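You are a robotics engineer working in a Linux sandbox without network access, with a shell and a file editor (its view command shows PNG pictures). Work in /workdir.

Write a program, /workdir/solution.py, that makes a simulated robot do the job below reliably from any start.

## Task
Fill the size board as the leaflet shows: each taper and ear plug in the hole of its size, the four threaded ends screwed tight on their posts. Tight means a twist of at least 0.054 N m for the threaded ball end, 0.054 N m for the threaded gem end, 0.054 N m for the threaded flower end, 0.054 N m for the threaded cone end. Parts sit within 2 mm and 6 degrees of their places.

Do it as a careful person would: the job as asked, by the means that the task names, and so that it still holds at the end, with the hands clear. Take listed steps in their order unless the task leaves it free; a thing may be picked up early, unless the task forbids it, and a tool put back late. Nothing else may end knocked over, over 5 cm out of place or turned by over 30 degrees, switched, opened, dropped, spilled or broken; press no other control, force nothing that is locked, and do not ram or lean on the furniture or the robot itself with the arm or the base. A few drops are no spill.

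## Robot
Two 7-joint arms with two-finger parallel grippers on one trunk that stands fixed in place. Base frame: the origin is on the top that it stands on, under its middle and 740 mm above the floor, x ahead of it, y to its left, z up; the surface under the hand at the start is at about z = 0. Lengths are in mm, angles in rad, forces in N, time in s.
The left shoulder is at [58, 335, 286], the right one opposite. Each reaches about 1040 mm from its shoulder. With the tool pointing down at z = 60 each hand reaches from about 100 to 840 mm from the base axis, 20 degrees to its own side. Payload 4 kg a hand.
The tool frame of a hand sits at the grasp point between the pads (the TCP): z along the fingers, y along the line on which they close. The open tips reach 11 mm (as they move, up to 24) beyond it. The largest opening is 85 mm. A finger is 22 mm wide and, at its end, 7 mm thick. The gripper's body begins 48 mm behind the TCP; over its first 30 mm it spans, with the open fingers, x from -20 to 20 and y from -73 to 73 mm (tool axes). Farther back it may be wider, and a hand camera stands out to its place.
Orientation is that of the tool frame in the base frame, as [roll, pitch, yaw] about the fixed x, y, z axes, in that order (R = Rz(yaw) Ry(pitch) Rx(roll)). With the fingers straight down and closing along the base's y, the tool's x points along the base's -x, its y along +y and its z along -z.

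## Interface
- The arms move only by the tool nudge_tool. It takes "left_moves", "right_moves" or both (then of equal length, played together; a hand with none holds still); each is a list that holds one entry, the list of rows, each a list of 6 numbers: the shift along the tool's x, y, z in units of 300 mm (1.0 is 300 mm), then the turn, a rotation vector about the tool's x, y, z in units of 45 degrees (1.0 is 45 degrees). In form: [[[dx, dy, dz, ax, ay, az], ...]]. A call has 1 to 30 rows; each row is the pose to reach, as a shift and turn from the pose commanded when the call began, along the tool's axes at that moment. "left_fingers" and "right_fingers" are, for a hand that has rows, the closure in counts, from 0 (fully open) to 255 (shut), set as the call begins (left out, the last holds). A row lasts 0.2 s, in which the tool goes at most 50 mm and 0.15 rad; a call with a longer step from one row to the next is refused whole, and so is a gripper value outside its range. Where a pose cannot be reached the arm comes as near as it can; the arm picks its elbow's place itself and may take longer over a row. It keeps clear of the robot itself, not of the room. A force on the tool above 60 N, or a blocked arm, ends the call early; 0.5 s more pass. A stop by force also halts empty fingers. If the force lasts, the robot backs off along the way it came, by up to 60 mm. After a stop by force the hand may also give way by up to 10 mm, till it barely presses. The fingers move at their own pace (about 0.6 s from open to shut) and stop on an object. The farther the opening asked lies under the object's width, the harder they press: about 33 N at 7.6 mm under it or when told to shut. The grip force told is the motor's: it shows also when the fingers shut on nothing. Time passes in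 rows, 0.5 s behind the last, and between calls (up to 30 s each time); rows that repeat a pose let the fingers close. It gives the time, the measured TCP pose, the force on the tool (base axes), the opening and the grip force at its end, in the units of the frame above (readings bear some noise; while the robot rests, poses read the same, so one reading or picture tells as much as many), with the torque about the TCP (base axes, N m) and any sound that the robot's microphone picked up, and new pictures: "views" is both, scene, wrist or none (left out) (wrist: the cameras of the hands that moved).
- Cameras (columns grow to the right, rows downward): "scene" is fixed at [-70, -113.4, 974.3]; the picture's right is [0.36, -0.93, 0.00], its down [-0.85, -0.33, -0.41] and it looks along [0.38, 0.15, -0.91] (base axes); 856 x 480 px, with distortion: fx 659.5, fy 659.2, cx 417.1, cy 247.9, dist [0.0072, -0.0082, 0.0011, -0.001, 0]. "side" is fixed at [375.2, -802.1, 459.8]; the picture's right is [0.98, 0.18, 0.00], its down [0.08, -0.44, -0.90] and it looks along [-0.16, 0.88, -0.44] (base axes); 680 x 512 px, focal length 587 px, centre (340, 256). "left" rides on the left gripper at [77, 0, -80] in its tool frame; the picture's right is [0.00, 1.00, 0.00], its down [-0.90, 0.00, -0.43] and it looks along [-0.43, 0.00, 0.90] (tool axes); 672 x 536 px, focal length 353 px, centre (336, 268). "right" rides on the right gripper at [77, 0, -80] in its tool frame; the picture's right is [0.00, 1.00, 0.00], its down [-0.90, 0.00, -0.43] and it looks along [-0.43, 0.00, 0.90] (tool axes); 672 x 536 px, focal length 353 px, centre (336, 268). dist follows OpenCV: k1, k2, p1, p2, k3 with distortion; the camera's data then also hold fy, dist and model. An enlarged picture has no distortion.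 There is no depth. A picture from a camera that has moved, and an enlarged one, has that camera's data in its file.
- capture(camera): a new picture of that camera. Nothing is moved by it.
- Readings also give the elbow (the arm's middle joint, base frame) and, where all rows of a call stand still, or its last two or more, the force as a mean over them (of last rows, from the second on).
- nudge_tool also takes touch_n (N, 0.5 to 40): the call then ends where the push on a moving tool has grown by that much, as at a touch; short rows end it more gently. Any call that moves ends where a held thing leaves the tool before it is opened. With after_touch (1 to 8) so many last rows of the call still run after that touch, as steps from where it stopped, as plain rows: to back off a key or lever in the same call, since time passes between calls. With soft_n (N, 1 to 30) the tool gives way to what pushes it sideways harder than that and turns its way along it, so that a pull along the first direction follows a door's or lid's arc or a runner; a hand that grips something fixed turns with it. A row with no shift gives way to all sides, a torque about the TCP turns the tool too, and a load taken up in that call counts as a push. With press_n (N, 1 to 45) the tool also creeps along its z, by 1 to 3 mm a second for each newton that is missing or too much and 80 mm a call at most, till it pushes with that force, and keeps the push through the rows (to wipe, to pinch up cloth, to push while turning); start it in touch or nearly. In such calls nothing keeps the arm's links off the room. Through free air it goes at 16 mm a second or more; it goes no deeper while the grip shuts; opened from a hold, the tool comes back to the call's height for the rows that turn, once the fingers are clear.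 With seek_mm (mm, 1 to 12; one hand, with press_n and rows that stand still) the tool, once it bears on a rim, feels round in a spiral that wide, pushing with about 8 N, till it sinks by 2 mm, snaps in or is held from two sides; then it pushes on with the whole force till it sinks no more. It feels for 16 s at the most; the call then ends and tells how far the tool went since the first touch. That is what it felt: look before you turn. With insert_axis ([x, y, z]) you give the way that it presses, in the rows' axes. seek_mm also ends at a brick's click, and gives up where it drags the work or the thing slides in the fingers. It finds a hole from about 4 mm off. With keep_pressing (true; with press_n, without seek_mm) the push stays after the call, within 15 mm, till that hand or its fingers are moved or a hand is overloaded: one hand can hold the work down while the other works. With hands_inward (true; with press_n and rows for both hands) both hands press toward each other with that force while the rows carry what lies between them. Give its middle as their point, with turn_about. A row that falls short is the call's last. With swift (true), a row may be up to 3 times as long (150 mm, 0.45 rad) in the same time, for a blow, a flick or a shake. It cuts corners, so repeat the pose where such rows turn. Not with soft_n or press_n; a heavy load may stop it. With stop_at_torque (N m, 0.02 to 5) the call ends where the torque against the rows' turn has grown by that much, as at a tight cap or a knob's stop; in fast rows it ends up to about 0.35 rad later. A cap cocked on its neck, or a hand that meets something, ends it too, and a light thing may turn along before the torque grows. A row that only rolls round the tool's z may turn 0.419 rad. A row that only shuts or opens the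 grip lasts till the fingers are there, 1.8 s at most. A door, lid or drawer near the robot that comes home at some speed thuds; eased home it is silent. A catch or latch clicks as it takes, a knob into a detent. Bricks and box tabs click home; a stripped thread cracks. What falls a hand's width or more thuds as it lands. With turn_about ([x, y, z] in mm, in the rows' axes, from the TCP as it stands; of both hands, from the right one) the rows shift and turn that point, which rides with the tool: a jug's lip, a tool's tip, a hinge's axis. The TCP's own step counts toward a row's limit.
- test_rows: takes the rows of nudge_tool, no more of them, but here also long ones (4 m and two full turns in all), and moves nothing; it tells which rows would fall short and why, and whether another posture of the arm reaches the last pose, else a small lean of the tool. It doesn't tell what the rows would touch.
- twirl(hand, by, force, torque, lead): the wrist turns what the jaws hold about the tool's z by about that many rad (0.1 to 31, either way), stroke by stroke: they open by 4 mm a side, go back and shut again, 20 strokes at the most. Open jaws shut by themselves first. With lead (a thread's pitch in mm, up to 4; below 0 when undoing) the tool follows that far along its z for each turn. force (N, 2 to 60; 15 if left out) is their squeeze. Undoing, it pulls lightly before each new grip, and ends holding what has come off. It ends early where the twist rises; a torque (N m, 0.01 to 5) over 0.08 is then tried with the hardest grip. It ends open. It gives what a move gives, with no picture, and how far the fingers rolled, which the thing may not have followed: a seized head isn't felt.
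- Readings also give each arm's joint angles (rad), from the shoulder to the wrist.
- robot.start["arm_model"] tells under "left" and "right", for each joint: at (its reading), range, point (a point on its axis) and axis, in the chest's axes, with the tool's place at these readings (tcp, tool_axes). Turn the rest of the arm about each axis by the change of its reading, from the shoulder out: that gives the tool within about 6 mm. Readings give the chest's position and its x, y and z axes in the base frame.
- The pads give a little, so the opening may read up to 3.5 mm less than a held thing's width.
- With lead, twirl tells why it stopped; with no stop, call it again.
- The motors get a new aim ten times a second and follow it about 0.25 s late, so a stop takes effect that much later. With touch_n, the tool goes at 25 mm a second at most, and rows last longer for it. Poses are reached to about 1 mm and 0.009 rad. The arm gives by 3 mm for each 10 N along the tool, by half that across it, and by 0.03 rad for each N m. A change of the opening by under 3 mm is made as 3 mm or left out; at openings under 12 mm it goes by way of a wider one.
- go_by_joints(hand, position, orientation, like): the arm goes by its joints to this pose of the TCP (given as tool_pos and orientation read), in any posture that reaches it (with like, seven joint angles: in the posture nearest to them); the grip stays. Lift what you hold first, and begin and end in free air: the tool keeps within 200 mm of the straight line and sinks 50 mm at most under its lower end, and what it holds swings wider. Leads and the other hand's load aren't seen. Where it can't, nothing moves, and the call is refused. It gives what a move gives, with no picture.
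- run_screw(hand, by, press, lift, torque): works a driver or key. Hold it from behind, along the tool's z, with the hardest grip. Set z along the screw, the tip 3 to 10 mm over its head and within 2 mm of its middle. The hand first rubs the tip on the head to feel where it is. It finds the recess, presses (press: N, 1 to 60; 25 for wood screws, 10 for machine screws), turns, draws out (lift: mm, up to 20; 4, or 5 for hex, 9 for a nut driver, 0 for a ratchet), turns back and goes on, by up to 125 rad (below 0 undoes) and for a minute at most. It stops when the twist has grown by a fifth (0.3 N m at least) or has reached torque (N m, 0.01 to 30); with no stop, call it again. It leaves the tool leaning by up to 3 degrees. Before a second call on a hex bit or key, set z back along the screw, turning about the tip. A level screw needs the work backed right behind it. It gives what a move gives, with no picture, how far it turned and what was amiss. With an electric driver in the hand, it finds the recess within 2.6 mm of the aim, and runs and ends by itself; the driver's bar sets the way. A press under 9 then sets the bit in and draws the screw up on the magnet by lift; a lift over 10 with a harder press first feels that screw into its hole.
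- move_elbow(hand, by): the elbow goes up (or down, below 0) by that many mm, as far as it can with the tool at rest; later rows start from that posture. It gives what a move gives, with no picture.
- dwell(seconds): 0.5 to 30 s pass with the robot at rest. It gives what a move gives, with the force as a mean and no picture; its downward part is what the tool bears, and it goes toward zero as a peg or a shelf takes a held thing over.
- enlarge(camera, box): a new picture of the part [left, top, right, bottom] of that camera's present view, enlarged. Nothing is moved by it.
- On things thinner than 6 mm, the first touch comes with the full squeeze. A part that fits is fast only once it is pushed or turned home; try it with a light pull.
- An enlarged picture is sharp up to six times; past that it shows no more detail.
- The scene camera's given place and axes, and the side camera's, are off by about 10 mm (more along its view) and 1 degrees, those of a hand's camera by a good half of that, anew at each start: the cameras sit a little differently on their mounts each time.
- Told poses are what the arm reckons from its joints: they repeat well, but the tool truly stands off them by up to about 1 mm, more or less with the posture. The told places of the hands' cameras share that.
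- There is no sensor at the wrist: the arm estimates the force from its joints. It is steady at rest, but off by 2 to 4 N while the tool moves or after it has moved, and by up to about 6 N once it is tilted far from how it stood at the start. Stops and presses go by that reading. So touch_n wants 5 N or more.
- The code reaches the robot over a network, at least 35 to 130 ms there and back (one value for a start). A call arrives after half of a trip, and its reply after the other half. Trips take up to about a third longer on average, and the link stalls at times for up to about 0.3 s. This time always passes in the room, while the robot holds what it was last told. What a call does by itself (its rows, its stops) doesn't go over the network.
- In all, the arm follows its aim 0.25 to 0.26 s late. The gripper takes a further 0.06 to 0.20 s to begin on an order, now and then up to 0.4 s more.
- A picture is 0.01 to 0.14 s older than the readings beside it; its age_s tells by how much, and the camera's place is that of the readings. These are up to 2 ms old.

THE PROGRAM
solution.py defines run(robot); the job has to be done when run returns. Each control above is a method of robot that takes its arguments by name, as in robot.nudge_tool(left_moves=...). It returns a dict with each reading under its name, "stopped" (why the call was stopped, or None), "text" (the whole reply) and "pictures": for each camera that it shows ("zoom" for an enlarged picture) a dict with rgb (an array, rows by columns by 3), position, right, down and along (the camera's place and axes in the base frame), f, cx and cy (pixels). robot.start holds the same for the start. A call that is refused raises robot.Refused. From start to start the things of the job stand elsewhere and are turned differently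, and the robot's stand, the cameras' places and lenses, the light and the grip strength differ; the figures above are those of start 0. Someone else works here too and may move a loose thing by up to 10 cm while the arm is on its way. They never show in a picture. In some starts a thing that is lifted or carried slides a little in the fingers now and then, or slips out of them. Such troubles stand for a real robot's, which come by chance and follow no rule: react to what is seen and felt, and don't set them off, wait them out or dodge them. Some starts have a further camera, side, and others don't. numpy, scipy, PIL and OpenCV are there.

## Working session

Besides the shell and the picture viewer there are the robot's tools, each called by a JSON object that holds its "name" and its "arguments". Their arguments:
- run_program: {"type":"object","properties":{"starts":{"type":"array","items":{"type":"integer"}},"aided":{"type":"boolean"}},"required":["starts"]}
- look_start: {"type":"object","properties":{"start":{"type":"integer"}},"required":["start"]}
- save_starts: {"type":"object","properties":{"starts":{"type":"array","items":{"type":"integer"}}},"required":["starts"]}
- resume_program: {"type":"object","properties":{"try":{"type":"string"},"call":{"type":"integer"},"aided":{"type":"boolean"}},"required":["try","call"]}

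Start 0 reads:
clock: 0.0
left_tool_pos: [423.7, 179.1, 317.7]
left_orientation: [3.142, 0.0, 3.141]
left_contact_force: [0.0, 0.0, 0.0]
left_torque: [0.0, 0.0, 0.0]
left_gripper_width: 85.1
left_gripper_force: 0.1
left_joint angles: [-0.304, 0.34, -0.956, 1.564, 0.281, 1.382, 2.464]
left_elbow: [187.0, 378.1, 684.0]
right_tool_pos: [473.8, -266.8, 319.9]
right_orientation: [-3.141, 0.0, 3.14]
right_contact_force: [0.0, 0.0, 0.0]
right_torque: [0.0, 0.0, 0.0]
right_gripper_width: 85.1
right_gripper_force: 0.2
right_joint angles: [-0.637, 0.592, -1.358, 1.478, 0.576, 1.529, 2.435]
right_elbow: [238.1, -475.0, 638.9]
chest position: [-0.1, 0.0, 285.9]
chest axes: [[1.0, -0.0004, 0.0], [0.0004, 1.0, 0.0], [0.0, 0.0, 1.0]]
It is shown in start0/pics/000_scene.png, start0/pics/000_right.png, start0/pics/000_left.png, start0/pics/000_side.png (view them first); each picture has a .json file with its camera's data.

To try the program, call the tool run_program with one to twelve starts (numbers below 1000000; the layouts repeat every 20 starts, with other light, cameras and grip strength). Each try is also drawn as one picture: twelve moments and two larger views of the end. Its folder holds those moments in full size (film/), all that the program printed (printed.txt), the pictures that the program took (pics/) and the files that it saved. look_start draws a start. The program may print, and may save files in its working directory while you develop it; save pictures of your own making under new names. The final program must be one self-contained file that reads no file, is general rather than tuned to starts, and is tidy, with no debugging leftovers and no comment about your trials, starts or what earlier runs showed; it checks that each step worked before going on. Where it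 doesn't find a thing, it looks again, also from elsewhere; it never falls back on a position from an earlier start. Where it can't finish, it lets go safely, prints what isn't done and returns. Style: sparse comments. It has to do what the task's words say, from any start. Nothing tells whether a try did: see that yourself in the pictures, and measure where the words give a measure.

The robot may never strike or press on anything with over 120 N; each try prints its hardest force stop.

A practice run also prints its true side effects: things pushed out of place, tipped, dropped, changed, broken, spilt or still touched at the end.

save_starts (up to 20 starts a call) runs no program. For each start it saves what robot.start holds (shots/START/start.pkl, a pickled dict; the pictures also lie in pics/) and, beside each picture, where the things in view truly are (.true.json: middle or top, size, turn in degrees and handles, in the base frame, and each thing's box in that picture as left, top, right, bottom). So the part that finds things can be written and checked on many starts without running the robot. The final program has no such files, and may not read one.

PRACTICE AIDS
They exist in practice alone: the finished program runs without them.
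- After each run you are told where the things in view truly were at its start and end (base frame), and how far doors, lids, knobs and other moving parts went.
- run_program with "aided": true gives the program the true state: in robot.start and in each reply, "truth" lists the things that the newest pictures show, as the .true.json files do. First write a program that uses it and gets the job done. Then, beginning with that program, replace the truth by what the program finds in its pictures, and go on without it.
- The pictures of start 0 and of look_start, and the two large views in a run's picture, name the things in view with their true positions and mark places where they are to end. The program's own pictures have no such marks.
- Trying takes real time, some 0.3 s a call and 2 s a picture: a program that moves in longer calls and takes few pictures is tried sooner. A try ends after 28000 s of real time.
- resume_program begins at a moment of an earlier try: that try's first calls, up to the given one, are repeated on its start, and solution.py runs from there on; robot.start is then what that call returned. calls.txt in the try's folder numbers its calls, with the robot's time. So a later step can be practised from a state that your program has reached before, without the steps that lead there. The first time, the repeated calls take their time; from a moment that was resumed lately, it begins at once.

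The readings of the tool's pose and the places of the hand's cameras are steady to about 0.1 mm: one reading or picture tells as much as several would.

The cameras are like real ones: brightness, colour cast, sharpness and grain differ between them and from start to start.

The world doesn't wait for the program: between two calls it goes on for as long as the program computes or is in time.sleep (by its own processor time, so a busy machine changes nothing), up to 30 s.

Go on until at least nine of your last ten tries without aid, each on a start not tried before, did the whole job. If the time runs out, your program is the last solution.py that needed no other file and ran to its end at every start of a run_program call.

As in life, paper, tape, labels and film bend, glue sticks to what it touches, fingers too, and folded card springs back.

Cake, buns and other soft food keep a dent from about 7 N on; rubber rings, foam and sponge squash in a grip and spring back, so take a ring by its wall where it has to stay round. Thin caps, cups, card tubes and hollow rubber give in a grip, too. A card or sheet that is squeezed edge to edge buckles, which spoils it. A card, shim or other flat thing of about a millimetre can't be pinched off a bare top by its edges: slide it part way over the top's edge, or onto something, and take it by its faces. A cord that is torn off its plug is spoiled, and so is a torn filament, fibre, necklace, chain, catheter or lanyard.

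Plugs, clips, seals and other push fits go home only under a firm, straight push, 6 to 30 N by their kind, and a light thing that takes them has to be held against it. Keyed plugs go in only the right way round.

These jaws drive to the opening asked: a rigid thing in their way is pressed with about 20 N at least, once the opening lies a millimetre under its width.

```bash
cd /workdir; ls -laR . | head -50; for f in start0/pics/*.json; do echo $f; cat $f; echo; done; nproc; free -g; python3 -c "import numpy, scipy, cv2, PIL, sys; print(sys.version, numpy.__version__, scipy.__version__, cv2.__version__, PIL.__version__)"; pip list 2>/dev/null
```

```text
.:
total 16
drwxr-xr-x  4 agent agent 4096 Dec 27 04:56 .
drwxr-xr-x 22 root  root  4096 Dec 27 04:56 ..
drwxr-xr-x  2 agent agent 4096 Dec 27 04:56 pics
drwxr-xr-x  3 agent agent 4096 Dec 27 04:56 start0

./pics:
total 8
drwxr-xr-x 2 agent agent 4096 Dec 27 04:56 .
drwxr-xr-x 4 agent agent 4096 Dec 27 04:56 ..

./start0:
total 12
drwxr-xr-x 3 agent agent 4096 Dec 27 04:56 .
drwxr-xr-x 4 agent agent 4096 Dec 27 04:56 ..
drwxr-xr-x 2 agent agent 4096 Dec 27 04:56 pics

./start0/pics:
total 2080
drwxr-xr-x 2 agent agent   4096 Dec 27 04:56 .
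drwxr-xr-x 3 agent agent   4096 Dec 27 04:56 ..
-rw-r--r-- 1 agent agent    194 Jan  1  1970 000_left.json
-rw-r--r-- 1 agent agent 432906 Jan  1  1970 000_left.png
-rw-r--r-- 1 agent agent    195 Jan  1  1970 000_right.json
-rw-r--r-- 1 agent agent 549355 Jan  1  1970 000_right.png
-rw-r--r-- 1 agent agent    271 Jan  1  1970 000_scene.json
-rw-r--r-- 1 agent agent 627340 Jan  1  1970 000_scene.png
-rw-r--r-- 1 agent agent    193 Jan  1  1970 000_side.json
-rw-r--r-- 1 agent agent 485382 Jan  1  1970 000_side.png
start0/pics/000_left.json
{"position": [346.1, 179.2, 398.0], "right": [-0.0007, 1.0, -0.0023], "down": [0.9025, 0.0017, 0.4307], "along": [0.4307, -0.0019, -0.9025], "f": 352.7, "cx": 336.0, "cy": 268.0, "age_s": 0.027}
start0/pics/000_right.json
{"position": [396.2, -267.2, 399.8], "right": [0.0015, 1.0, -0.0011], "down": [0.9022, -0.0009, 0.4314], "along": [0.4314, -0.0017, -0.9022], "f": 352.7, "cx": 336.0, "cy": 268.0, "age_s": 0.025}
start0/pics/000_scene.json
{"position": [-70.0, -113.4, 974.3], "right": [0.3638, -0.9315, 0.0], "down": [-0.8485, -0.3314, -0.4125], "along": [0.3842, 0.1501, -0.911], "f": 659.5, "cx": 417.1, "cy": 247.9, "fy": 659.2, "dist": [0.0072, -0.0082, 0.0011, -0.001, 0], "model": "radial", "age_s": 0.1}
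start0/pics/000_side.json
{"position": [375.2, -802.1, 459.8], "right": [0.9844, 0.1761, 0.0], "down": [0.0782, -0.4371, -0.896], "along": [-0.1578, 0.882, -0.4441], "f": 587.4, "cx": 340.0, "cy": 256.0, "age_s": 0.098}
2
               total        used        free      shared  buff/cache   available
Mem:               3           0           3           0           0           3
Swap:              0           0           0
3.13.15 (main, Aug  5 2026, 12:25:43) [GCC 15.3.0] 2.3.5 1.16.1 4.12.0 12.3.0
```

View /workdir/start0/pics/000_scene.png

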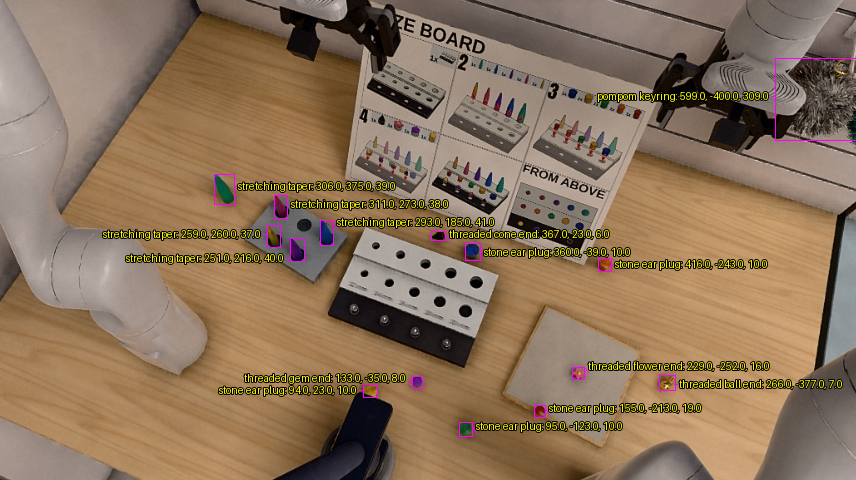

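View /workdir/start0/pics/000_right.png

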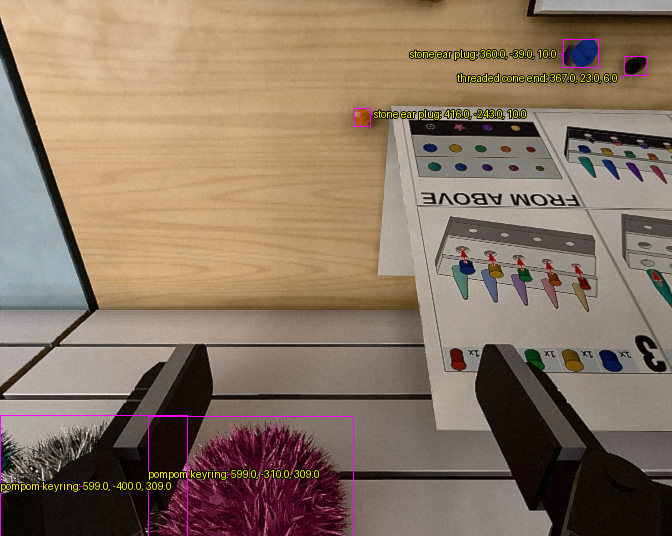

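View /workdir/start0/pics/000_left.png

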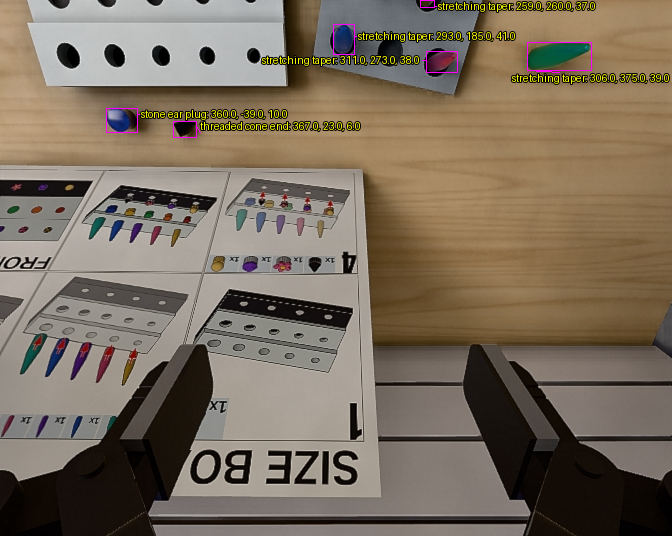

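View /workdir/start0/pics/000_side.png

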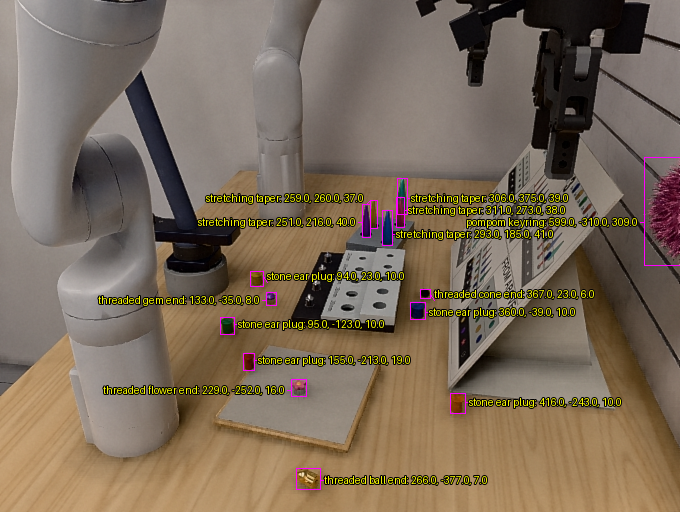

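{"name": "save_starts", "arguments": {"starts": [0,1,2,3,4,5,6,7,8,9,10,11,12,13,14,15,16,17,18,19]}}

```text
shots/0: start.pkl, pics/000_scene.true.json, pics/000_right.true.json, pics/000_left.true.json, pics/000_side.true.json
shots/1: start.pkl, pics/000_scene.true.json, pics/000_right.true.json, pics/000_left.true.json, pics/000_side.true.json
shots/2: start.pkl, pics/000_scene.true.json, pics/000_right.true.json, pics/000_left.true.json, pics/000_side.true.json
shots/3: start.pkl, pics/000_scene.true.json, pics/000_right.true.json, pics/000_left.true.json, pics/000_side.true.json
shots/4: start.pkl, pics/000_scene.true.json, pics/000_right.true.json, pics/000_left.true.json, pics/000_side.true.json
shots/5: start.pkl, pics/000_scene.true.json, pics/000_right.true.json, pics/000_left.true.json, pics/000_side.true.json
shots/6: start.pkl, pics/000_scene.true.json, pics/000_right.true.json, pics/000_left.true.json, pics/000_side.true.json
shots/7: start.pkl, pics/000_scene.true.json, pics/000_right.true.json, pics/000_left.true.json, pics/000_side.true.json
shots/8: start.pkl, pics/000_scene.true.json, pics/000_right.true.json, pics/000_left.true.json, pics/000_side.true.json
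shots/9: start.pkl, pics/000_scene.true.json, pics/000_right.true.json, pics/000_left.true.json, pics/000_side.true.json
shots/10: start.pkl, pics/000_scene.true.json, pics/000_right.true.json, pics/000_left.true.json, pics/000_side.true.json
shots/11: start.pkl, pics/000_scene.true.json, pics/000_right.true.json, pics/000_left.true.json, pics/000_side.true.json
shots/12: start.pkl, pics/000_scene.true.json, pics/000_right.true.json, pics/000_left.true.json, pics/000_side.true.json
shots/13: start.pkl, pics/000_scene.true.json, pics/000_right.true.json, pics/000_left.true.json, pics/000_side.true.json
shots/14: start.pkl, pics/000_scene.true.json, pics/000_right.true.json, pics/000_left.true.json, pics/000_side.true.json
shots/15: start.pkl, pics/000_scene.true.json, pics/000_right.true.json, pics/000_left.true.json, pics/000_side.true.json
shots/16: start.pkl, pics/000_scene.true.json, pics/000_right.true.json, pics/000_left.true.json, pics/000_side.true.json
shots/17: start.pkl, pics/000_scene.true.json, pics/000_right.true.json, pics/000_left.true.json, pics/000_side.true.json
shots/18: start.pkl, pics/000_scene.true.json, pics/000_right.true.json, pics/000_left.true.json, pics/000_side.true.json
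shots/19: start.pkl, pics/000_scene.true.json, pics/000_right.true.json, pics/000_left.true.json, pics/000_side.true.json
```

```bash
cd /workdir; ls -la shots/0 shots/0/pics shots/1/pics; cat shots/0/pics/000_scene.true.json; echo; python3 -c "
import pickle
s=pickle.load(open('shots/0/start.pkl','rb'))
for k,v in s.items():
    if k=='pictures':
        for c,p in v.items(): print(c,{a:(b if a!='rgb' else b.shape) for a,b in p.items()})
    else: print(k,repr(v))
"
```

```text
shots/0:
total 4352
drwxr-xr-x  3 agent agent    4096 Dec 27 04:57 .
drwxr-xr-x 22 agent agent    4096 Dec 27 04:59 ..
drwxr-xr-x  2 agent agent    4096 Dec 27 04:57 pics
-rw-r--r--  1 agent agent 4443437 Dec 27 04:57 start.pkl

shots/0/pics:
total 2112
drwxr-xr-x 2 agent agent   4096 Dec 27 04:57 .
drwxr-xr-x 3 agent agent   4096 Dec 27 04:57 ..
-rw-r--r-- 1 agent agent    194 Jan  1  1970 000_left.json
-rw-r--r-- 1 agent agent 439856 Jan  1  1970 000_left.png
-rw-r--r-- 1 agent agent   2476 Jan  1  1970 000_left.true.json
-rw-r--r-- 1 agent agent    195 Jan  1  1970 000_right.json
-rw-r--r-- 1 agent agent 571847 Jan  1  1970 000_right.png
-rw-r--r-- 1 agent agent   2451 Jan  1  1970 000_right.true.json
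-rw-r--r-- 1 agent agent    271 Jan  1  1970 000_scene.json
-rw-r--r-- 1 agent agent 622023 Jan  1  1970 000_scene.png
-rw-r--r-- 1 agent agent   2746 Jan  1  1970 000_scene.true.json
-rw-r--r-- 1 agent agent    193 Jan  1  1970 000_side.json
-rw-r--r-- 1 agent agent 480439 Jan  1  1970 000_side.png
-rw-r--r-- 1 agent agent   2747 Jan  1  1970 000_side.true.json

shots/1/pics:
total 2108
drwxr-xr-x 2 agent agent   4096 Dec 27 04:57 .
drwxr-xr-x 3 agent agent   4096 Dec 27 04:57 ..
-rw-r--r-- 1 agent agent    190 Jan  1  1970 000_left.json
-rw-r--r-- 1 agent agent 416738 Jan  1  1970 000_left.png
-rw-r--r-- 1 agent agent   2429 Jan  1  1970 000_left.true.json
-rw-r--r-- 1 agent agent    192 Jan  1  1970 000_right.json
-rw-r--r-- 1 agent agent 501209 Jan  1  1970 000_right.png
-rw-r--r-- 1 agent agent   2368 Jan  1  1970 000_right.true.json
-rw-r--r-- 1 agent agent    274 Jan  1  1970 000_scene.json
-rw-r--r-- 1 agent agent 706198 Jan  1  1970 000_scene.png
-rw-r--r-- 1 agent agent   2772 Jan  1  1970 000_scene.true.json
-rw-r--r-- 1 agent agent    193 Jan  1  1970 000_side.json
-rw-r--r-- 1 agent agent 485446 Jan  1  1970 000_side.png
-rw-r--r-- 1 agent agent   2690 Jan  1  1970 000_side.true.json
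{"time_s": 0.0, "things": [{"name": "stretching taper", "centre": [259.0, 260.0, 37.0], "size": [12.0, 12.0, 65.0], "yaw": -101.0, "tilt": 0, "foot_top_z": [4.0, 69.0], "box": [267, 225, 280, 247]}, {"name": "stone ear plug", "centre": [155.0, -213.0, 19.0], "size": [14.0, 14.0, 20.0], "yaw": -93.0, "tilt": 0, "foot_top_z": [9.0, 29.0], "box": [534, 405, 545, 417]}, {"name": "stretching taper", "centre": [311.0, 273.0, 38.0], "size": [14.0, 14.0, 68.0], "yaw": -101.0, "tilt": 0, "foot_top_z": [4.0, 72.0], "box": [274, 195, 287, 218]}, {"name": "stone ear plug", "centre": [416.0, -243.0, 10.0], "size": [16.0, 16.0, 20.0], "yaw": 41.0, "tilt": 0, "foot_top_z": [0.0, 20.0], "box": [598, 258, 611, 271]}, {"name": "stretching taper", "centre": [251.0, 216.0, 40.0], "size": [16.0, 16.0, 72.0], "yaw": -101.0, "tilt": 0, "foot_top_z": [4.0, 76.0], "box": [290, 238, 304, 261]}, {"name": "stone ear plug", "centre": [95.0, -123.0, 10.0], "size": [18.0, 18.0, 20.0], "yaw": 100.0, "tilt": 0, "foot_top_z": [0.0, 20.0], "box": [459, 422, 472, 436]}, {"name": "stretching taper", "centre": [293.0, 185.0, 41.0], "size": [18.0, 18.0, 75.0], "yaw": -101.0, "tilt": 0, "foot_top_z": [4.0, 79.0], "box": [320, 220, 333, 245]}, {"name": "stone ear plug", "centre": [94.0, 23.0, 10.0], "size": [20.0, 20.0, 20.0], "yaw": -87.0, "tilt": 0, "foot_top_z": [0.0, 20.0], "box": [363, 384, 377, 397]}, {"name": "stretching taper", "centre": [306.0, 375.0, 39.0], "size": [20.0, 20.0, 78.0], "yaw": -107.0, "tilt": 0, "foot_top_z": [0.0, 78.0], "box": [214, 174, 234, 204]}, {"name": "stone ear plug", "centre": [360.0, -39.0, 10.0], "size": [22.0, 22.0, 20.0], "yaw": -171.0, "tilt": 0, "foot_top_z": [0.0, 20.0], "box": [465, 243, 480, 260]}, {"name": "threaded ball end", "centre": [266.0, -377.0, 7.0], "size":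 [15.0, 15.0, 22.0], "yaw": -106.0, "tilt": 88, "foot_top_z": [-2.0, 17.0], "box": [659, 375, 675, 390]}, {"name": "threaded gem end", "centre": [133.0, -35.0, 8.0], "size": [16.0, 16.0, 16.0], "yaw": -20.0, "tilt": 0, "foot_top_z": [0.0, 16.0], "box": [412, 376, 422, 388]}, {"name": "threaded flower end", "centre": [229.0, -252.0, 16.0], "size": [19.0, 18.0, 14.0], "yaw": 164.0, "tilt": 0, "foot_top_z": [9.0, 24.0], "box": [572, 367, 584, 379]}, {"name": "threaded cone end", "centre": [367.0, 23.0, 6.0], "size": [14.0, 14.0, 22.0], "yaw": 89.0, "tilt": 115, "foot_top_z": [-6.0, 17.0], "box": [431, 231, 445, 240]}, {"name": "pompom keyring", "centre": [599.0, -310.0, 309.0], "size": [82.0, 115.0, 78.0], "yaw": -94.0, "tilt": 90, "foot_top_z": [252.0, 367.0]}, {"name": "pompom keyring", "centre": [599.0, -400.0, 309.0], "size": [82.0, 115.0, 78.0], "yaw": -89.0, "tilt": 90, "foot_top_z": [252.0, 367.0], "box": [775, 58, 863, 140]}]}
stopped None
text 'clock: 0.0\nleft_tool_pos: [423.7, 179.1, 317.7]\nleft_orientation: [3.142, 0.0, 3.141]\nleft_contact_force: [0.0, 0.0, 0.0]\nleft_torque: [0.0, 0.0, 0.0]\nleft_gripper_width: 85.1\nleft_gripper_force: 0.1\nleft_joint angles: [-0.304, 0.34, -0.956, 1.564, 0.281, 1.382, 2.464]\nleft_elbow: [187.0, 378.1, 684.0]\nright_tool_pos: [473.8, -266.8, 319.9]\nright_orientation: [-3.141, 0.0, 3.14]\nright_contact_force: [0.0, 0.0, 0.0]\nright_torque: [0.0, 0.0, 0.0]\nright_gripper_width: 85.1\nright_gripper_force: 0.2\nright_joint angles: [-0.637, 0.592, -1.358, 1.478, 0.576, 1.529, 2.435]\nright_elbow: [238.1, -475.0, 638.9]\nchest position: [-0.1, 0.0, 285.9]\nchest axes: [[1.0, -0.0004, 0.0], [0.0004, 1.0, 0.0], [0.0, 0.0, 1.0]]'
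clock 0.0
left_tool_pos [423.7, 179.1, 317.7]
left_orientation [3.142, 0.0, 3.141]
left_contact_force [0.0, 0.0, 0.0]
left_torque [0.0, 0.0, 0.0]
left_gripper_width 85.1
left_gripper_force 0.1
left_joint angles [-0.304, 0.34, -0.956, 1.564, 0.281, 1.382, 2.464]
left_elbow [187.0, 378.1, 684.0]
right_tool_pos [473.8, -266.8, 319.9]
right_orientation [-3.141, 0.0, 3.14]
right_contact_force [0.0, 0.0, 0.0]
right_torque [0.0, 0.0, 0.0]
right_gripper_width 85.1
right_gripper_force 0.2
right_joint angles [-0.637, 0.592, -1.358, 1.478, 0.576, 1.529, 2.435]
right_elbow [238.1, -475.0, 638.9]
chest position [-0.1, 0.0, 285.9]
chest axes [[1.0, -0.0004, 0.0], [0.0004, 1.0, 0.0], [0.0, 0.0, 1.0]]
scene {'position': array([ -70. , -113.4,  974.3]), 'right': array([ 0.3638, -0.9315,  0.    ]), 'down': array([-0.8485, -0.3314, -0.4125]), 'along': array([ 0.3842,  0.1501, -0.911 ]), 'f': 659.5, 'cx': 417.1, 'cy': 247.9, 'fy': 659.2, 'dist': array([ 0.0072, -0.0082,  0.0011, -0.001 ,  0.    ]), 'model': 'radial', 'age_s': 0.1, 'rgb': (480, 856, 3)}
right {'position': array([ 396.2, -267.2,  399.8]), 'right': array([ 0.0015,  1.    , -0.0011]), 'down': array([ 9.022e-01, -9.000e-04,  4.314e-01]), 'along': array([ 0.4314, -0.0017, -0.9022]), 'f': 352.7, 'cx': 336.0, 'cy': 268.0, 'age_s': 0.025, 'rgb': (536, 672, 3)}
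left {'position': array([346.1, 179.2, 398. ]), 'right': array([-7.0e-04,  1.0e+00, -2.3e-03]), 'down': array([0.9025, 0.0017, 0.4307]), 'along': array([ 0.4307, -0.0019, -0.9025]), 'f': 352.7, 'cx': 336.0, 'cy': 268.0, 'age_s': 0.027, 'rgb': (536, 672, 3)}
side {'position': array([ 375.2, -802.1,  459.8]), 'right': array([0.9844, 0.1761, 0.    ]), 'down': array([ 0.0782, -0.4371, -0.896 ]), 'along': array([-0.1578,  0.882 , -0.4441]), 'f': 587.4, 'cx': 340.0, 'cy': 256.0, 'age_s': 0.098, 'rgb': (512, 680, 3)}
arm_model {'left': {'at': [-0.30439, 0.33999, -0.95557, 1.56469, 0.2803, 1.38282, 2.46388], 'range': [[-3.05433, 3.05433], [-2.19911, 2.19911], [-3.05433, 3.05433], [0.03491, 2.53073], [-3.05433, 3.05433], [-2.04204, 2.04204], [-3.05433, 3.05433]], 'point': [[60.0, 330.0, -128.3], [58.4, 335.1, 0.0], [123.4, 362.2, 198.4], [186.7, 378.3, 398.5], [342.8, 245.0, 361.3], [423.8, 179.7, 341.5], [423.7, 179.5, 174.1]], 'axis': [[0.0, 0.0, -1.0], [-0.2998, 0.954, 0.0], [0.3181, 0.0999, 0.9428], [0.5615, 0.7814, -0.2723], [0.7658, -0.6154, -0.1866], [0.6263, 0.7796, -0.0005], [-0.0002, -0.0005, -1.0]], 'slides': [False, False, False, False, False, False, False], 'tcp': [423.6, 179.4, 32.0], 'tool_axes': [[-1.0, -0.0009, 0.0002], [-0.0009, 1.0, -0.0005], [-0.0002, -0.0005, -1.0]]}, 'right': {'at': [-0.63687, 0.59097, -1.35752, 1.47847, 0.57648, 1.52908, 2.43456], 'range': [[-3.05433, 3.05433], [-2.19911, 2.19911], [-3.05433, 3.05433], [0.03491, 2.53073], [-3.05433, 3.05433], [-2.04204, 2.04204], [-3.05433, 3.05433]], 'point': [[60.0, -330.0, -128.3], [56.8, -334.3, 0.0], [147.3, -409.1, 174.7], [238.1, -474.7, 352.9], [393.3, -335.5, 347.8], [473.8, -266.8, 343.5], [473.8, -266.5, 176.1]], 'axis': [[0.0, 0.0, 1.0], [0.5946, 0.804, 0.0], [-0.448, 0.3313, -0.8304], [-0.5266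, 0.6528, 0.5446], [-0.7607, -0.6478, 0.0409], [-0.6484, 0.7613, 0.0], [-0.0007, -0.0005, 1.0]], 'slides': [False, False, False, False, False, False, False], 'tcp': [473.9, -266.5, 34.0], 'tool_axes': [[-1.0, 0.0016, -0.0007], [0.0016, 1.0, 0.0005], [0.0007, 0.0005, -1.0]]}}
```

```bash
cd /workdir; python3 -c "
import json,pickle
for i in range(20):
    t=json.load(open(f'shots/{i}/pics/000_scene.true.json'))
    s=pickle.load(open(f'shots/{i}/start.pkl','rb'))
    print('START',i,s['left_tool_pos'],s['right_tool_pos'],s['chest position'],s['chest axes'][0],s['scene']['position'],s['scene']['f'], 'side' in s and s['side']['position'])
    for o in t['things']:
        if 'pompom' in o['name']: continue
        print('   ',o['name'][:20].ljust(20),o['centre'],o['size'],o['yaw'],o['tilt'],o['foot_top_z'],o.get('box'))
" > all_truth.txt; head -c 29000 all_truth.txt
```

```text
Traceback (most recent call last):
  File "<string>", line 6, in <module>
    print('START',i,s['left_tool_pos'],s['right_tool_pos'],s['chest position'],s['chest axes'][0],s['scene']['position'],s['scene']['f'], 'side' in s and s['side']['position'])
                                                                                                  ~^^^^^^^^^
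KeyError: 'scene'
```

```bash
cd /workdir; mkdir -p tmp; python3 -c "
import cv2,numpy as np
for g in range(5):
    ims=[cv2.imread(f'shots/{i}/pics/000_scene.png') for i in range(4*g,4*g+4)]
    ims=[cv2.resize(i,(856,480)) for i in ims]
    cv2.imwrite(f'tmp/sc{g}.png',np.vstack([np.hstack(ims[:2]),np.hstack(ims[2:])]))
"
```

```text
(no output)
```

```bash
cd /workdir; python3 -c "
import json,pickle
for i in range(20):
    t=json.load(open(f'shots/{i}/pics/000_scene.true.json'))
    s=pickle.load(open(f'shots/{i}/start.pkl','rb'))
    P=s['pictures']
    print('START',i,s['left_tool_pos'],s['right_tool_pos'],s['chest position'],s['chest axes'][0],P['scene']['position'],P['scene']['f'], 'side' in P and P['side']['position'], s['arm_model']['left']['point'][1], P['left']['f'],P['right']['f'])
    for o in t['things']:
        if 'pompom' in o['name']: continue
        print('   ',o['name'].split()[1].ljust(6),*[int(v) for v in o['centre']],'|',*[int(v) for v in o['size']],'|',int(o['yaw']),o['tilt'],'|',*[int(v) for v in o['foot_top_z']],'' if o.get('box') else 'HIDDEN')
" > all_truth.txt; head -c 29000 all_truth.txt
```

```text
START 0 [423.7, 179.1, 317.7] [473.8, -266.8, 319.9] [-0.1, 0.0, 285.9] [1.0, -0.0004, 0.0] [ -70.  -113.4  974.3] 659.5 [ 375.2 -802.1  459.8] [58.4, 335.1, 0.0] 352.7 352.7
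    taper  259 260 37 | 12 12 65 | -101 0 | 4 69 
    ear    155 -213 19 | 14 14 20 | -93 0 | 9 29 
    taper  311 273 38 | 14 14 68 | -101 0 | 4 72 
    ear    416 -243 10 | 16 16 20 | 41 0 | 0 20 
    taper  251 216 40 | 16 16 72 | -101 0 | 4 76 
    ear    95 -123 10 | 18 18 20 | 100 0 | 0 20 
    taper  293 185 41 | 18 18 75 | -101 0 | 4 79 
    ear    94 23 10 | 20 20 20 | -87 0 | 0 20 
    taper  306 375 39 | 20 20 78 | -107 0 | 0 78 
    ear    360 -39 10 | 22 22 20 | -171 0 | 0 20 
    ball   266 -377 7 | 15 15 22 | -106 88 | -2 17 
    gem    133 -35 8 | 16 16 16 | -20 0 | 0 16 
    flower 229 -252 16 | 19 18 14 | 164 0 | 9 24 
    cone   367 23 6 | 14 14 22 | 89 115 | -6 17 
START 1 [434.4, 149.5, 280.6] [553.9, -384.0, 244.5] [-0.1, -0.1, 285.9] [1.0, -0.0004, 0.0] [-144.2  342.2  809.7] 608.0 [ 360.6 -949.   335.9] [59.8, 335.4, 0.0] 352.7 352.7
    taper  371 211 37 | 12 12 65 | -91 0 | 4 69 
    ear    198 -276 7 | 14 14 20 | -90 86 | -3 16 
    taper  420 232 38 | 14 14 68 | -91 0 | 4 72 
    ear    162 -300 10 | 16 16 20 | 168 0 | 0 20 
    taper  370 166 40 | 16 16 72 | -91 0 | 4 76 
    ear    131 -248 10 | 18 18 20 | -43 0 | 0 20 
    taper  417 142 41 | 18 18 75 | -91 0 | 4 79 
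    ear    163 -171 10 | 20 20 20 | -82 0 | 0 20 
    taper  230 241 39 | 20 20 78 | -7 0 | 0 78 
    ear    180 -55 10 | 22 22 20 | -57 0 | 0 20 
    ball   395 -305 7 | 15 15 22 | 30 90 | -3 17 
    gem    410 -236 8 | 16 16 16 | 102 0 | 0 16 
    flower 145 -134 7 | 19 18 14 | -171 0 | 0 14 
    cone   360 -465 6 | 14 14 22 | 176 115 | -6 17 
START 2 [366.9, 85.4, 336.0] [475.8, -408.3, 256.8] [-0.1, 0.0, 285.7] [1.0, -0.0004, 0.0] [ 162.9 -892.   387.8] 595.8 [ 12.5  16.  969.1] [62.2, 334.9, 0.0] 352.7 352.7
    taper  306 239 37 | 12 12 65 | -96 0 | 4 69 HIDDEN
    ear    314 -290 19 | 14 14 20 | 115 0 | 9 29 
    taper  357 256 38 | 14 14 68 | -96 0 | 4 72 
    ear    343 -436 10 | 16 16 20 | -16 0 | 0 20 
    taper  301 195 40 | 16 16 72 | -96 0 | 4 76 
    ear    140 -297 10 | 18 18 20 | 107 0 | 0 20 
    taper  347 167 41 | 18 18 75 | -96 0 | 4 79 
    ear    134 -139 10 | 20 20 20 | 46 0 | 0 20 
    taper  204 149 39 | 20 20 78 | 60 0 | 0 78 
    ear    314 -238 19 | 22 22 20 | -35 0 | 9 29 
    ball   145 -350 7 | 15 15 22 | -66 88 | -2 17 
    gem    194 -53 8 | 16 16 16 | -165 0 | 0 16 
    flower 152 -94 7 | 19 18 14 | -11 0 | 0 14 
    cone   411 89 6 | 14 14 22 | 165 115 | -6 17 
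START 3 [433.6, 153.0, 300.7] [490.3, -234.5, 271.8] [0.0, 0.1, 285.8] [1.0, -0.0004, 0.0] [ 82.5 -63.4 994.2] 659.5 [ 471.  -851.8  434.5] [59.5, 335.4, 0.0] 352.7 352.7
    taper  343 241 37 | 12 12 65 | -116 0 | 4 69 
    ear    257 -423 10 | 14 14 20 | 91 0 | 0 20 
    taper  396 240 38 | 14 14 68 | -116 0 | 4 72 
    ear    419 38 10 | 16 16 20 | 10 0 | 0 20 
    taper  323 201 40 | 16 16 72 | -116 0 | 4 76 
    ear    423 -163 10 | 18 18 20 | -12 0 | 0 20 
    taper  357 159 41 | 18 18 75 | -116 0 | 4 79 
    ear    301 -384 10 | 20 20 20 | -84 0 | 0 20 
    taper  72 47 39 | 20 20 78 | -27 0 | 0 78 
    ear    455 -332 10 | 22 22 20 | 35 0 | 0 20 
    ball   400 -286 7 | 15 15 22 | 121 88 | -2 17 
    gem    147 -10 8 | 16 16 16 | 85 0 | 0 16 
    flower 421 -75 7 | 19 18 14 | 124 0 | 0 14 
    cone   191 -379 6 | 14 14 22 | 84 115 | -6 17 
    tassel 649 300 305 | 31 124 30 | -86 90 | 242 367 HIDDEN
START 4 [543.3, 11.4, 336.9] [553.0, -492.3, 245.7] [-0.1, 0.0, 285.7] [1.0, -0.0004, 0.0] [ 482.8 -947.6  509.3] 610.4 [ -22.6   27.9 1004.9] [62.3, 334.9, 0.0] 352.7 352.7
    taper  220 150 37 | 12 12 65 | -80 0 | 4 69 
    ear    242 -478 10 | 14 14 20 | -53 0 | 0 20 
    taper  263 181 38 | 14 14 68 | -80 0 | 4 72 
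    ear    381 -361 10 | 16 16 20 | -97 0 | 0 20 
    taper  228 106 40 | 16 16 72 | -80 0 | 4 76 
    ear    116 -149 10 | 18 18 20 | -56 0 | 0 20 
    taper  279 92 41 | 18 18 75 | -80 0 | 4 79 
    ear    63 -137 10 | 20 20 20 | 55 0 | 0 20 
    taper  190 2 39 | 20 20 78 | 10 0 | 0 78 
    ear    275 -254 19 | 22 22 20 | -103 0 | 9 29 
    ball   388 -258 7 | 15 15 22 | 1 88 | -2 17 
    gem    433 -166 8 | 16 16 16 | 102 0 | 0 16 
    flower 422 -319 7 | 19 18 14 | -1 0 | 0 14 
    cone   318 -474 6 | 14 14 22 | -95 115 | -6 17 
START 5 [468.6, 275.9, 318.2] [423.3, -178.7, 304.2] [-0.0, 0.1, 285.9] [1.0, -0.0004, 0.0] [  74.1 -839.2  305.7] 638.1 [  11.7   64.5 1035.4] [56.8, 334.4, 0.0] 352.7 352.7
    taper  216 345 37 | 12 12 65 | -53 0 | 4 69 
    ear    105 -22 10 | 14 14 20 | 92 0 | 0 20 HIDDEN
    taper  241 391 38 | 14 14 68 | -53 0 | 4 72 
    ear    410 -297 10 | 16 16 20 | 18 0 | 0 20 
    taper  243 309 40 | 16 16 72 | -53 0 | 4 76 
    ear    175 55 10 | 18 18 20 | 33 0 | 0 20 
    taper  295 319 41 | 18 18 75 | -53 0 | 4 79 
    ear    421 -244 10 | 20 20 20 | -5 0 | 0 20 
    taper  386 303 39 | 20 20 78 | 70 0 | 0 78 
    ear    119 71 10 | 22 22 20 | 137 0 | 0 20 
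    ball   141 -127 7 | 15 15 22 | 33 88 | -2 17 
    gem    349 -251 17 | 16 16 16 | -132 0 | 9 25 
    flower 274 -360 7 | 19 18 14 | 55 0 | 0 14 
    cone   254 -113 16 | 14 14 22 | 4 88 | 7 25 
    tassel 649 400 305 | 31 124 30 | -86 90 | 242 367 
START 6 [537.9, 76.6, 316.8] [456.6, -295.4, 309.0] [-0.0, 0.1, 285.9] [1.0, -0.0004, 0.0] [ 438.  -969.6  378.8] 614.3 [-107.7  -55.5  980.6] [61.4, 335.2, 0.0] 352.7 352.7
    taper  251 157 37 | 12 12 65 | -107 0 | 4 69 
    ear    119 -266 10 | 14 14 20 | 158 0 | 0 20 
    taper  303 164 38 | 14 14 68 | -107 0 | 4 72 
    ear    124 -200 10 | 16 16 20 | 103 0 | 0 20 
    taper  237 114 40 | 16 16 72 | -107 0 | 4 76 
    ear    30 -412 10 | 18 18 20 | 2 0 | 0 20 
    taper  276 78 41 | 18 18 75 | -107 0 | 4 79 
    ear    416 -465 10 | 20 20 20 | -69 0 | 0 20 
    taper  175 32 39 | 20 20 78 | 2 0 | 0 78 
    ear    389 51 10 | 22 22 20 | 110 0 | 0 20 
    ball   307 -475 7 | 15 15 22 | 57 88 | -2 17 
    gem    181 -375 8 | 16 16 16 | -58 0 | 0 16 
    flower 503 -397 7 | 19 18 14 | 180 0 | 0 14 
    cone   109 -497 6 | 14 14 22 | -56 115 | -6 17 
    tassel 649 200 305 | 31 124 30 | -86 90 | 242 367 
    tassel 649 290 305 | 31 124 30 | -91 90 | 242 367 
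START 7 [471.1, 271.7, 283.4] [369.1, -71.9, 347.5] [0.0, -0.1, 285.8] [1.0, -0.0004, 0.0] [ 345.5 -759.2  386.5] 598.2 [ -678.3 -1211.6   572. ] [57.2, 334.6, 0.0] 352.7 352.7
    taper  201 367 37 | 12 12 65 | -112 0 | 4 69 
    ear    80 -35 10 | 14 14 20 | -165 0 | 0 20 
    taper  254 370 38 | 14 14 68 | -112 0 | 4 72 
    ear    361 -230 10 | 16 16 20 | -105 0 | 0 20 
    taper  184 325 40 | 16 16 72 | -112 0 | 4 76 
    ear    166 -278 10 | 18 18 20 | 65 0 | 0 20 
    taper  220 286 41 | 18 18 75 | -112 0 | 4 79 
    ear    222 -292 10 | 20 20 20 | -145 0 | 0 20 
    taper  322 307 39 | 20 20 78 | -23 0 | 0 78 
    ear    390 -171 10 | 22 22 20 | -110 0 | 0 20 
    ball   299 -219 16 | 15 15 22 | 13 89 | 6 27 
    gem    115 70 8 | 16 16 16 | -29 0 | 0 16 
    flower 34 -97 7 | 19 18 14 | 0 0 | 0 14 
    cone   108 -187 6 | 14 14 22 | -174 116 | -6 17 
    tassel 599 400 305 | 31 124 30 | -86 90 | 242 367 
    tassel 599 490 305 | 31 124 30 | -91 90 | 242 367 
START 8 [422.3, 342.7, 330.7] [450.8, -88.9, 261.9] [0.1, -0.1, 285.8] [1.0, 0.0, 0.0] [ 501.9 -740.4  480.3] 659.5 [-111.8   53.9 1046.1] [64.7, 327.4, 0.0] 352.7 352.7
    taper  198 324 37 | 12 12 65 | -104 0 | 4 69 
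    ear    133 -40 10 | 14 14 20 | 147 0 | 0 20 
    taper  250 334 38 | 14 14 68 | -104 0 | 4 72 
    ear    142 -325 10 | 16 16 20 | 3 0 | 0 20 
    taper  187 280 40 | 16 16 72 | -104 0 | 4 76 
    ear    44 -171 10 | 18 18 20 | 120 0 | 0 20 
    taper  228 247 41 | 18 18 75 | -104 0 | 4 79 
    ear    400 -152 19 | 20 20 20 | 95 0 | 9 29 
    taper  321 437 39 | 20 20 78 | 144 0 | 0 78 
    ear    147 101 10 | 22 22 20 | -180 0 | 0 20 
    ball   346 -76 7 | 15 15 22 | 18 87 | -3 17 
    gem    130 64 8 | 16 16 16 | -34 0 | 0 16 
    flower 420 -73 7 | 19 18 14 | 109 0 | 0 14 
    cone   263 -88 6 | 14 14 22 | -70 115 | -6 17 Traceback (most recent call last):
  File "<string>", line 10, in <module>
    print('   ',o['name'].split()[1].ljust(6),*[int(v) for v in o['centre']],'|',*[int(v) for v in o['size']],'|',int(o['yaw']),o['tilt'],'|',*[int(v) for v in o['foot_top_z']],'' if o.get('box') else 'HIDDEN')
                ~~~~~~~~~~~~~~~~~^^^
IndexError: list index out of range
```

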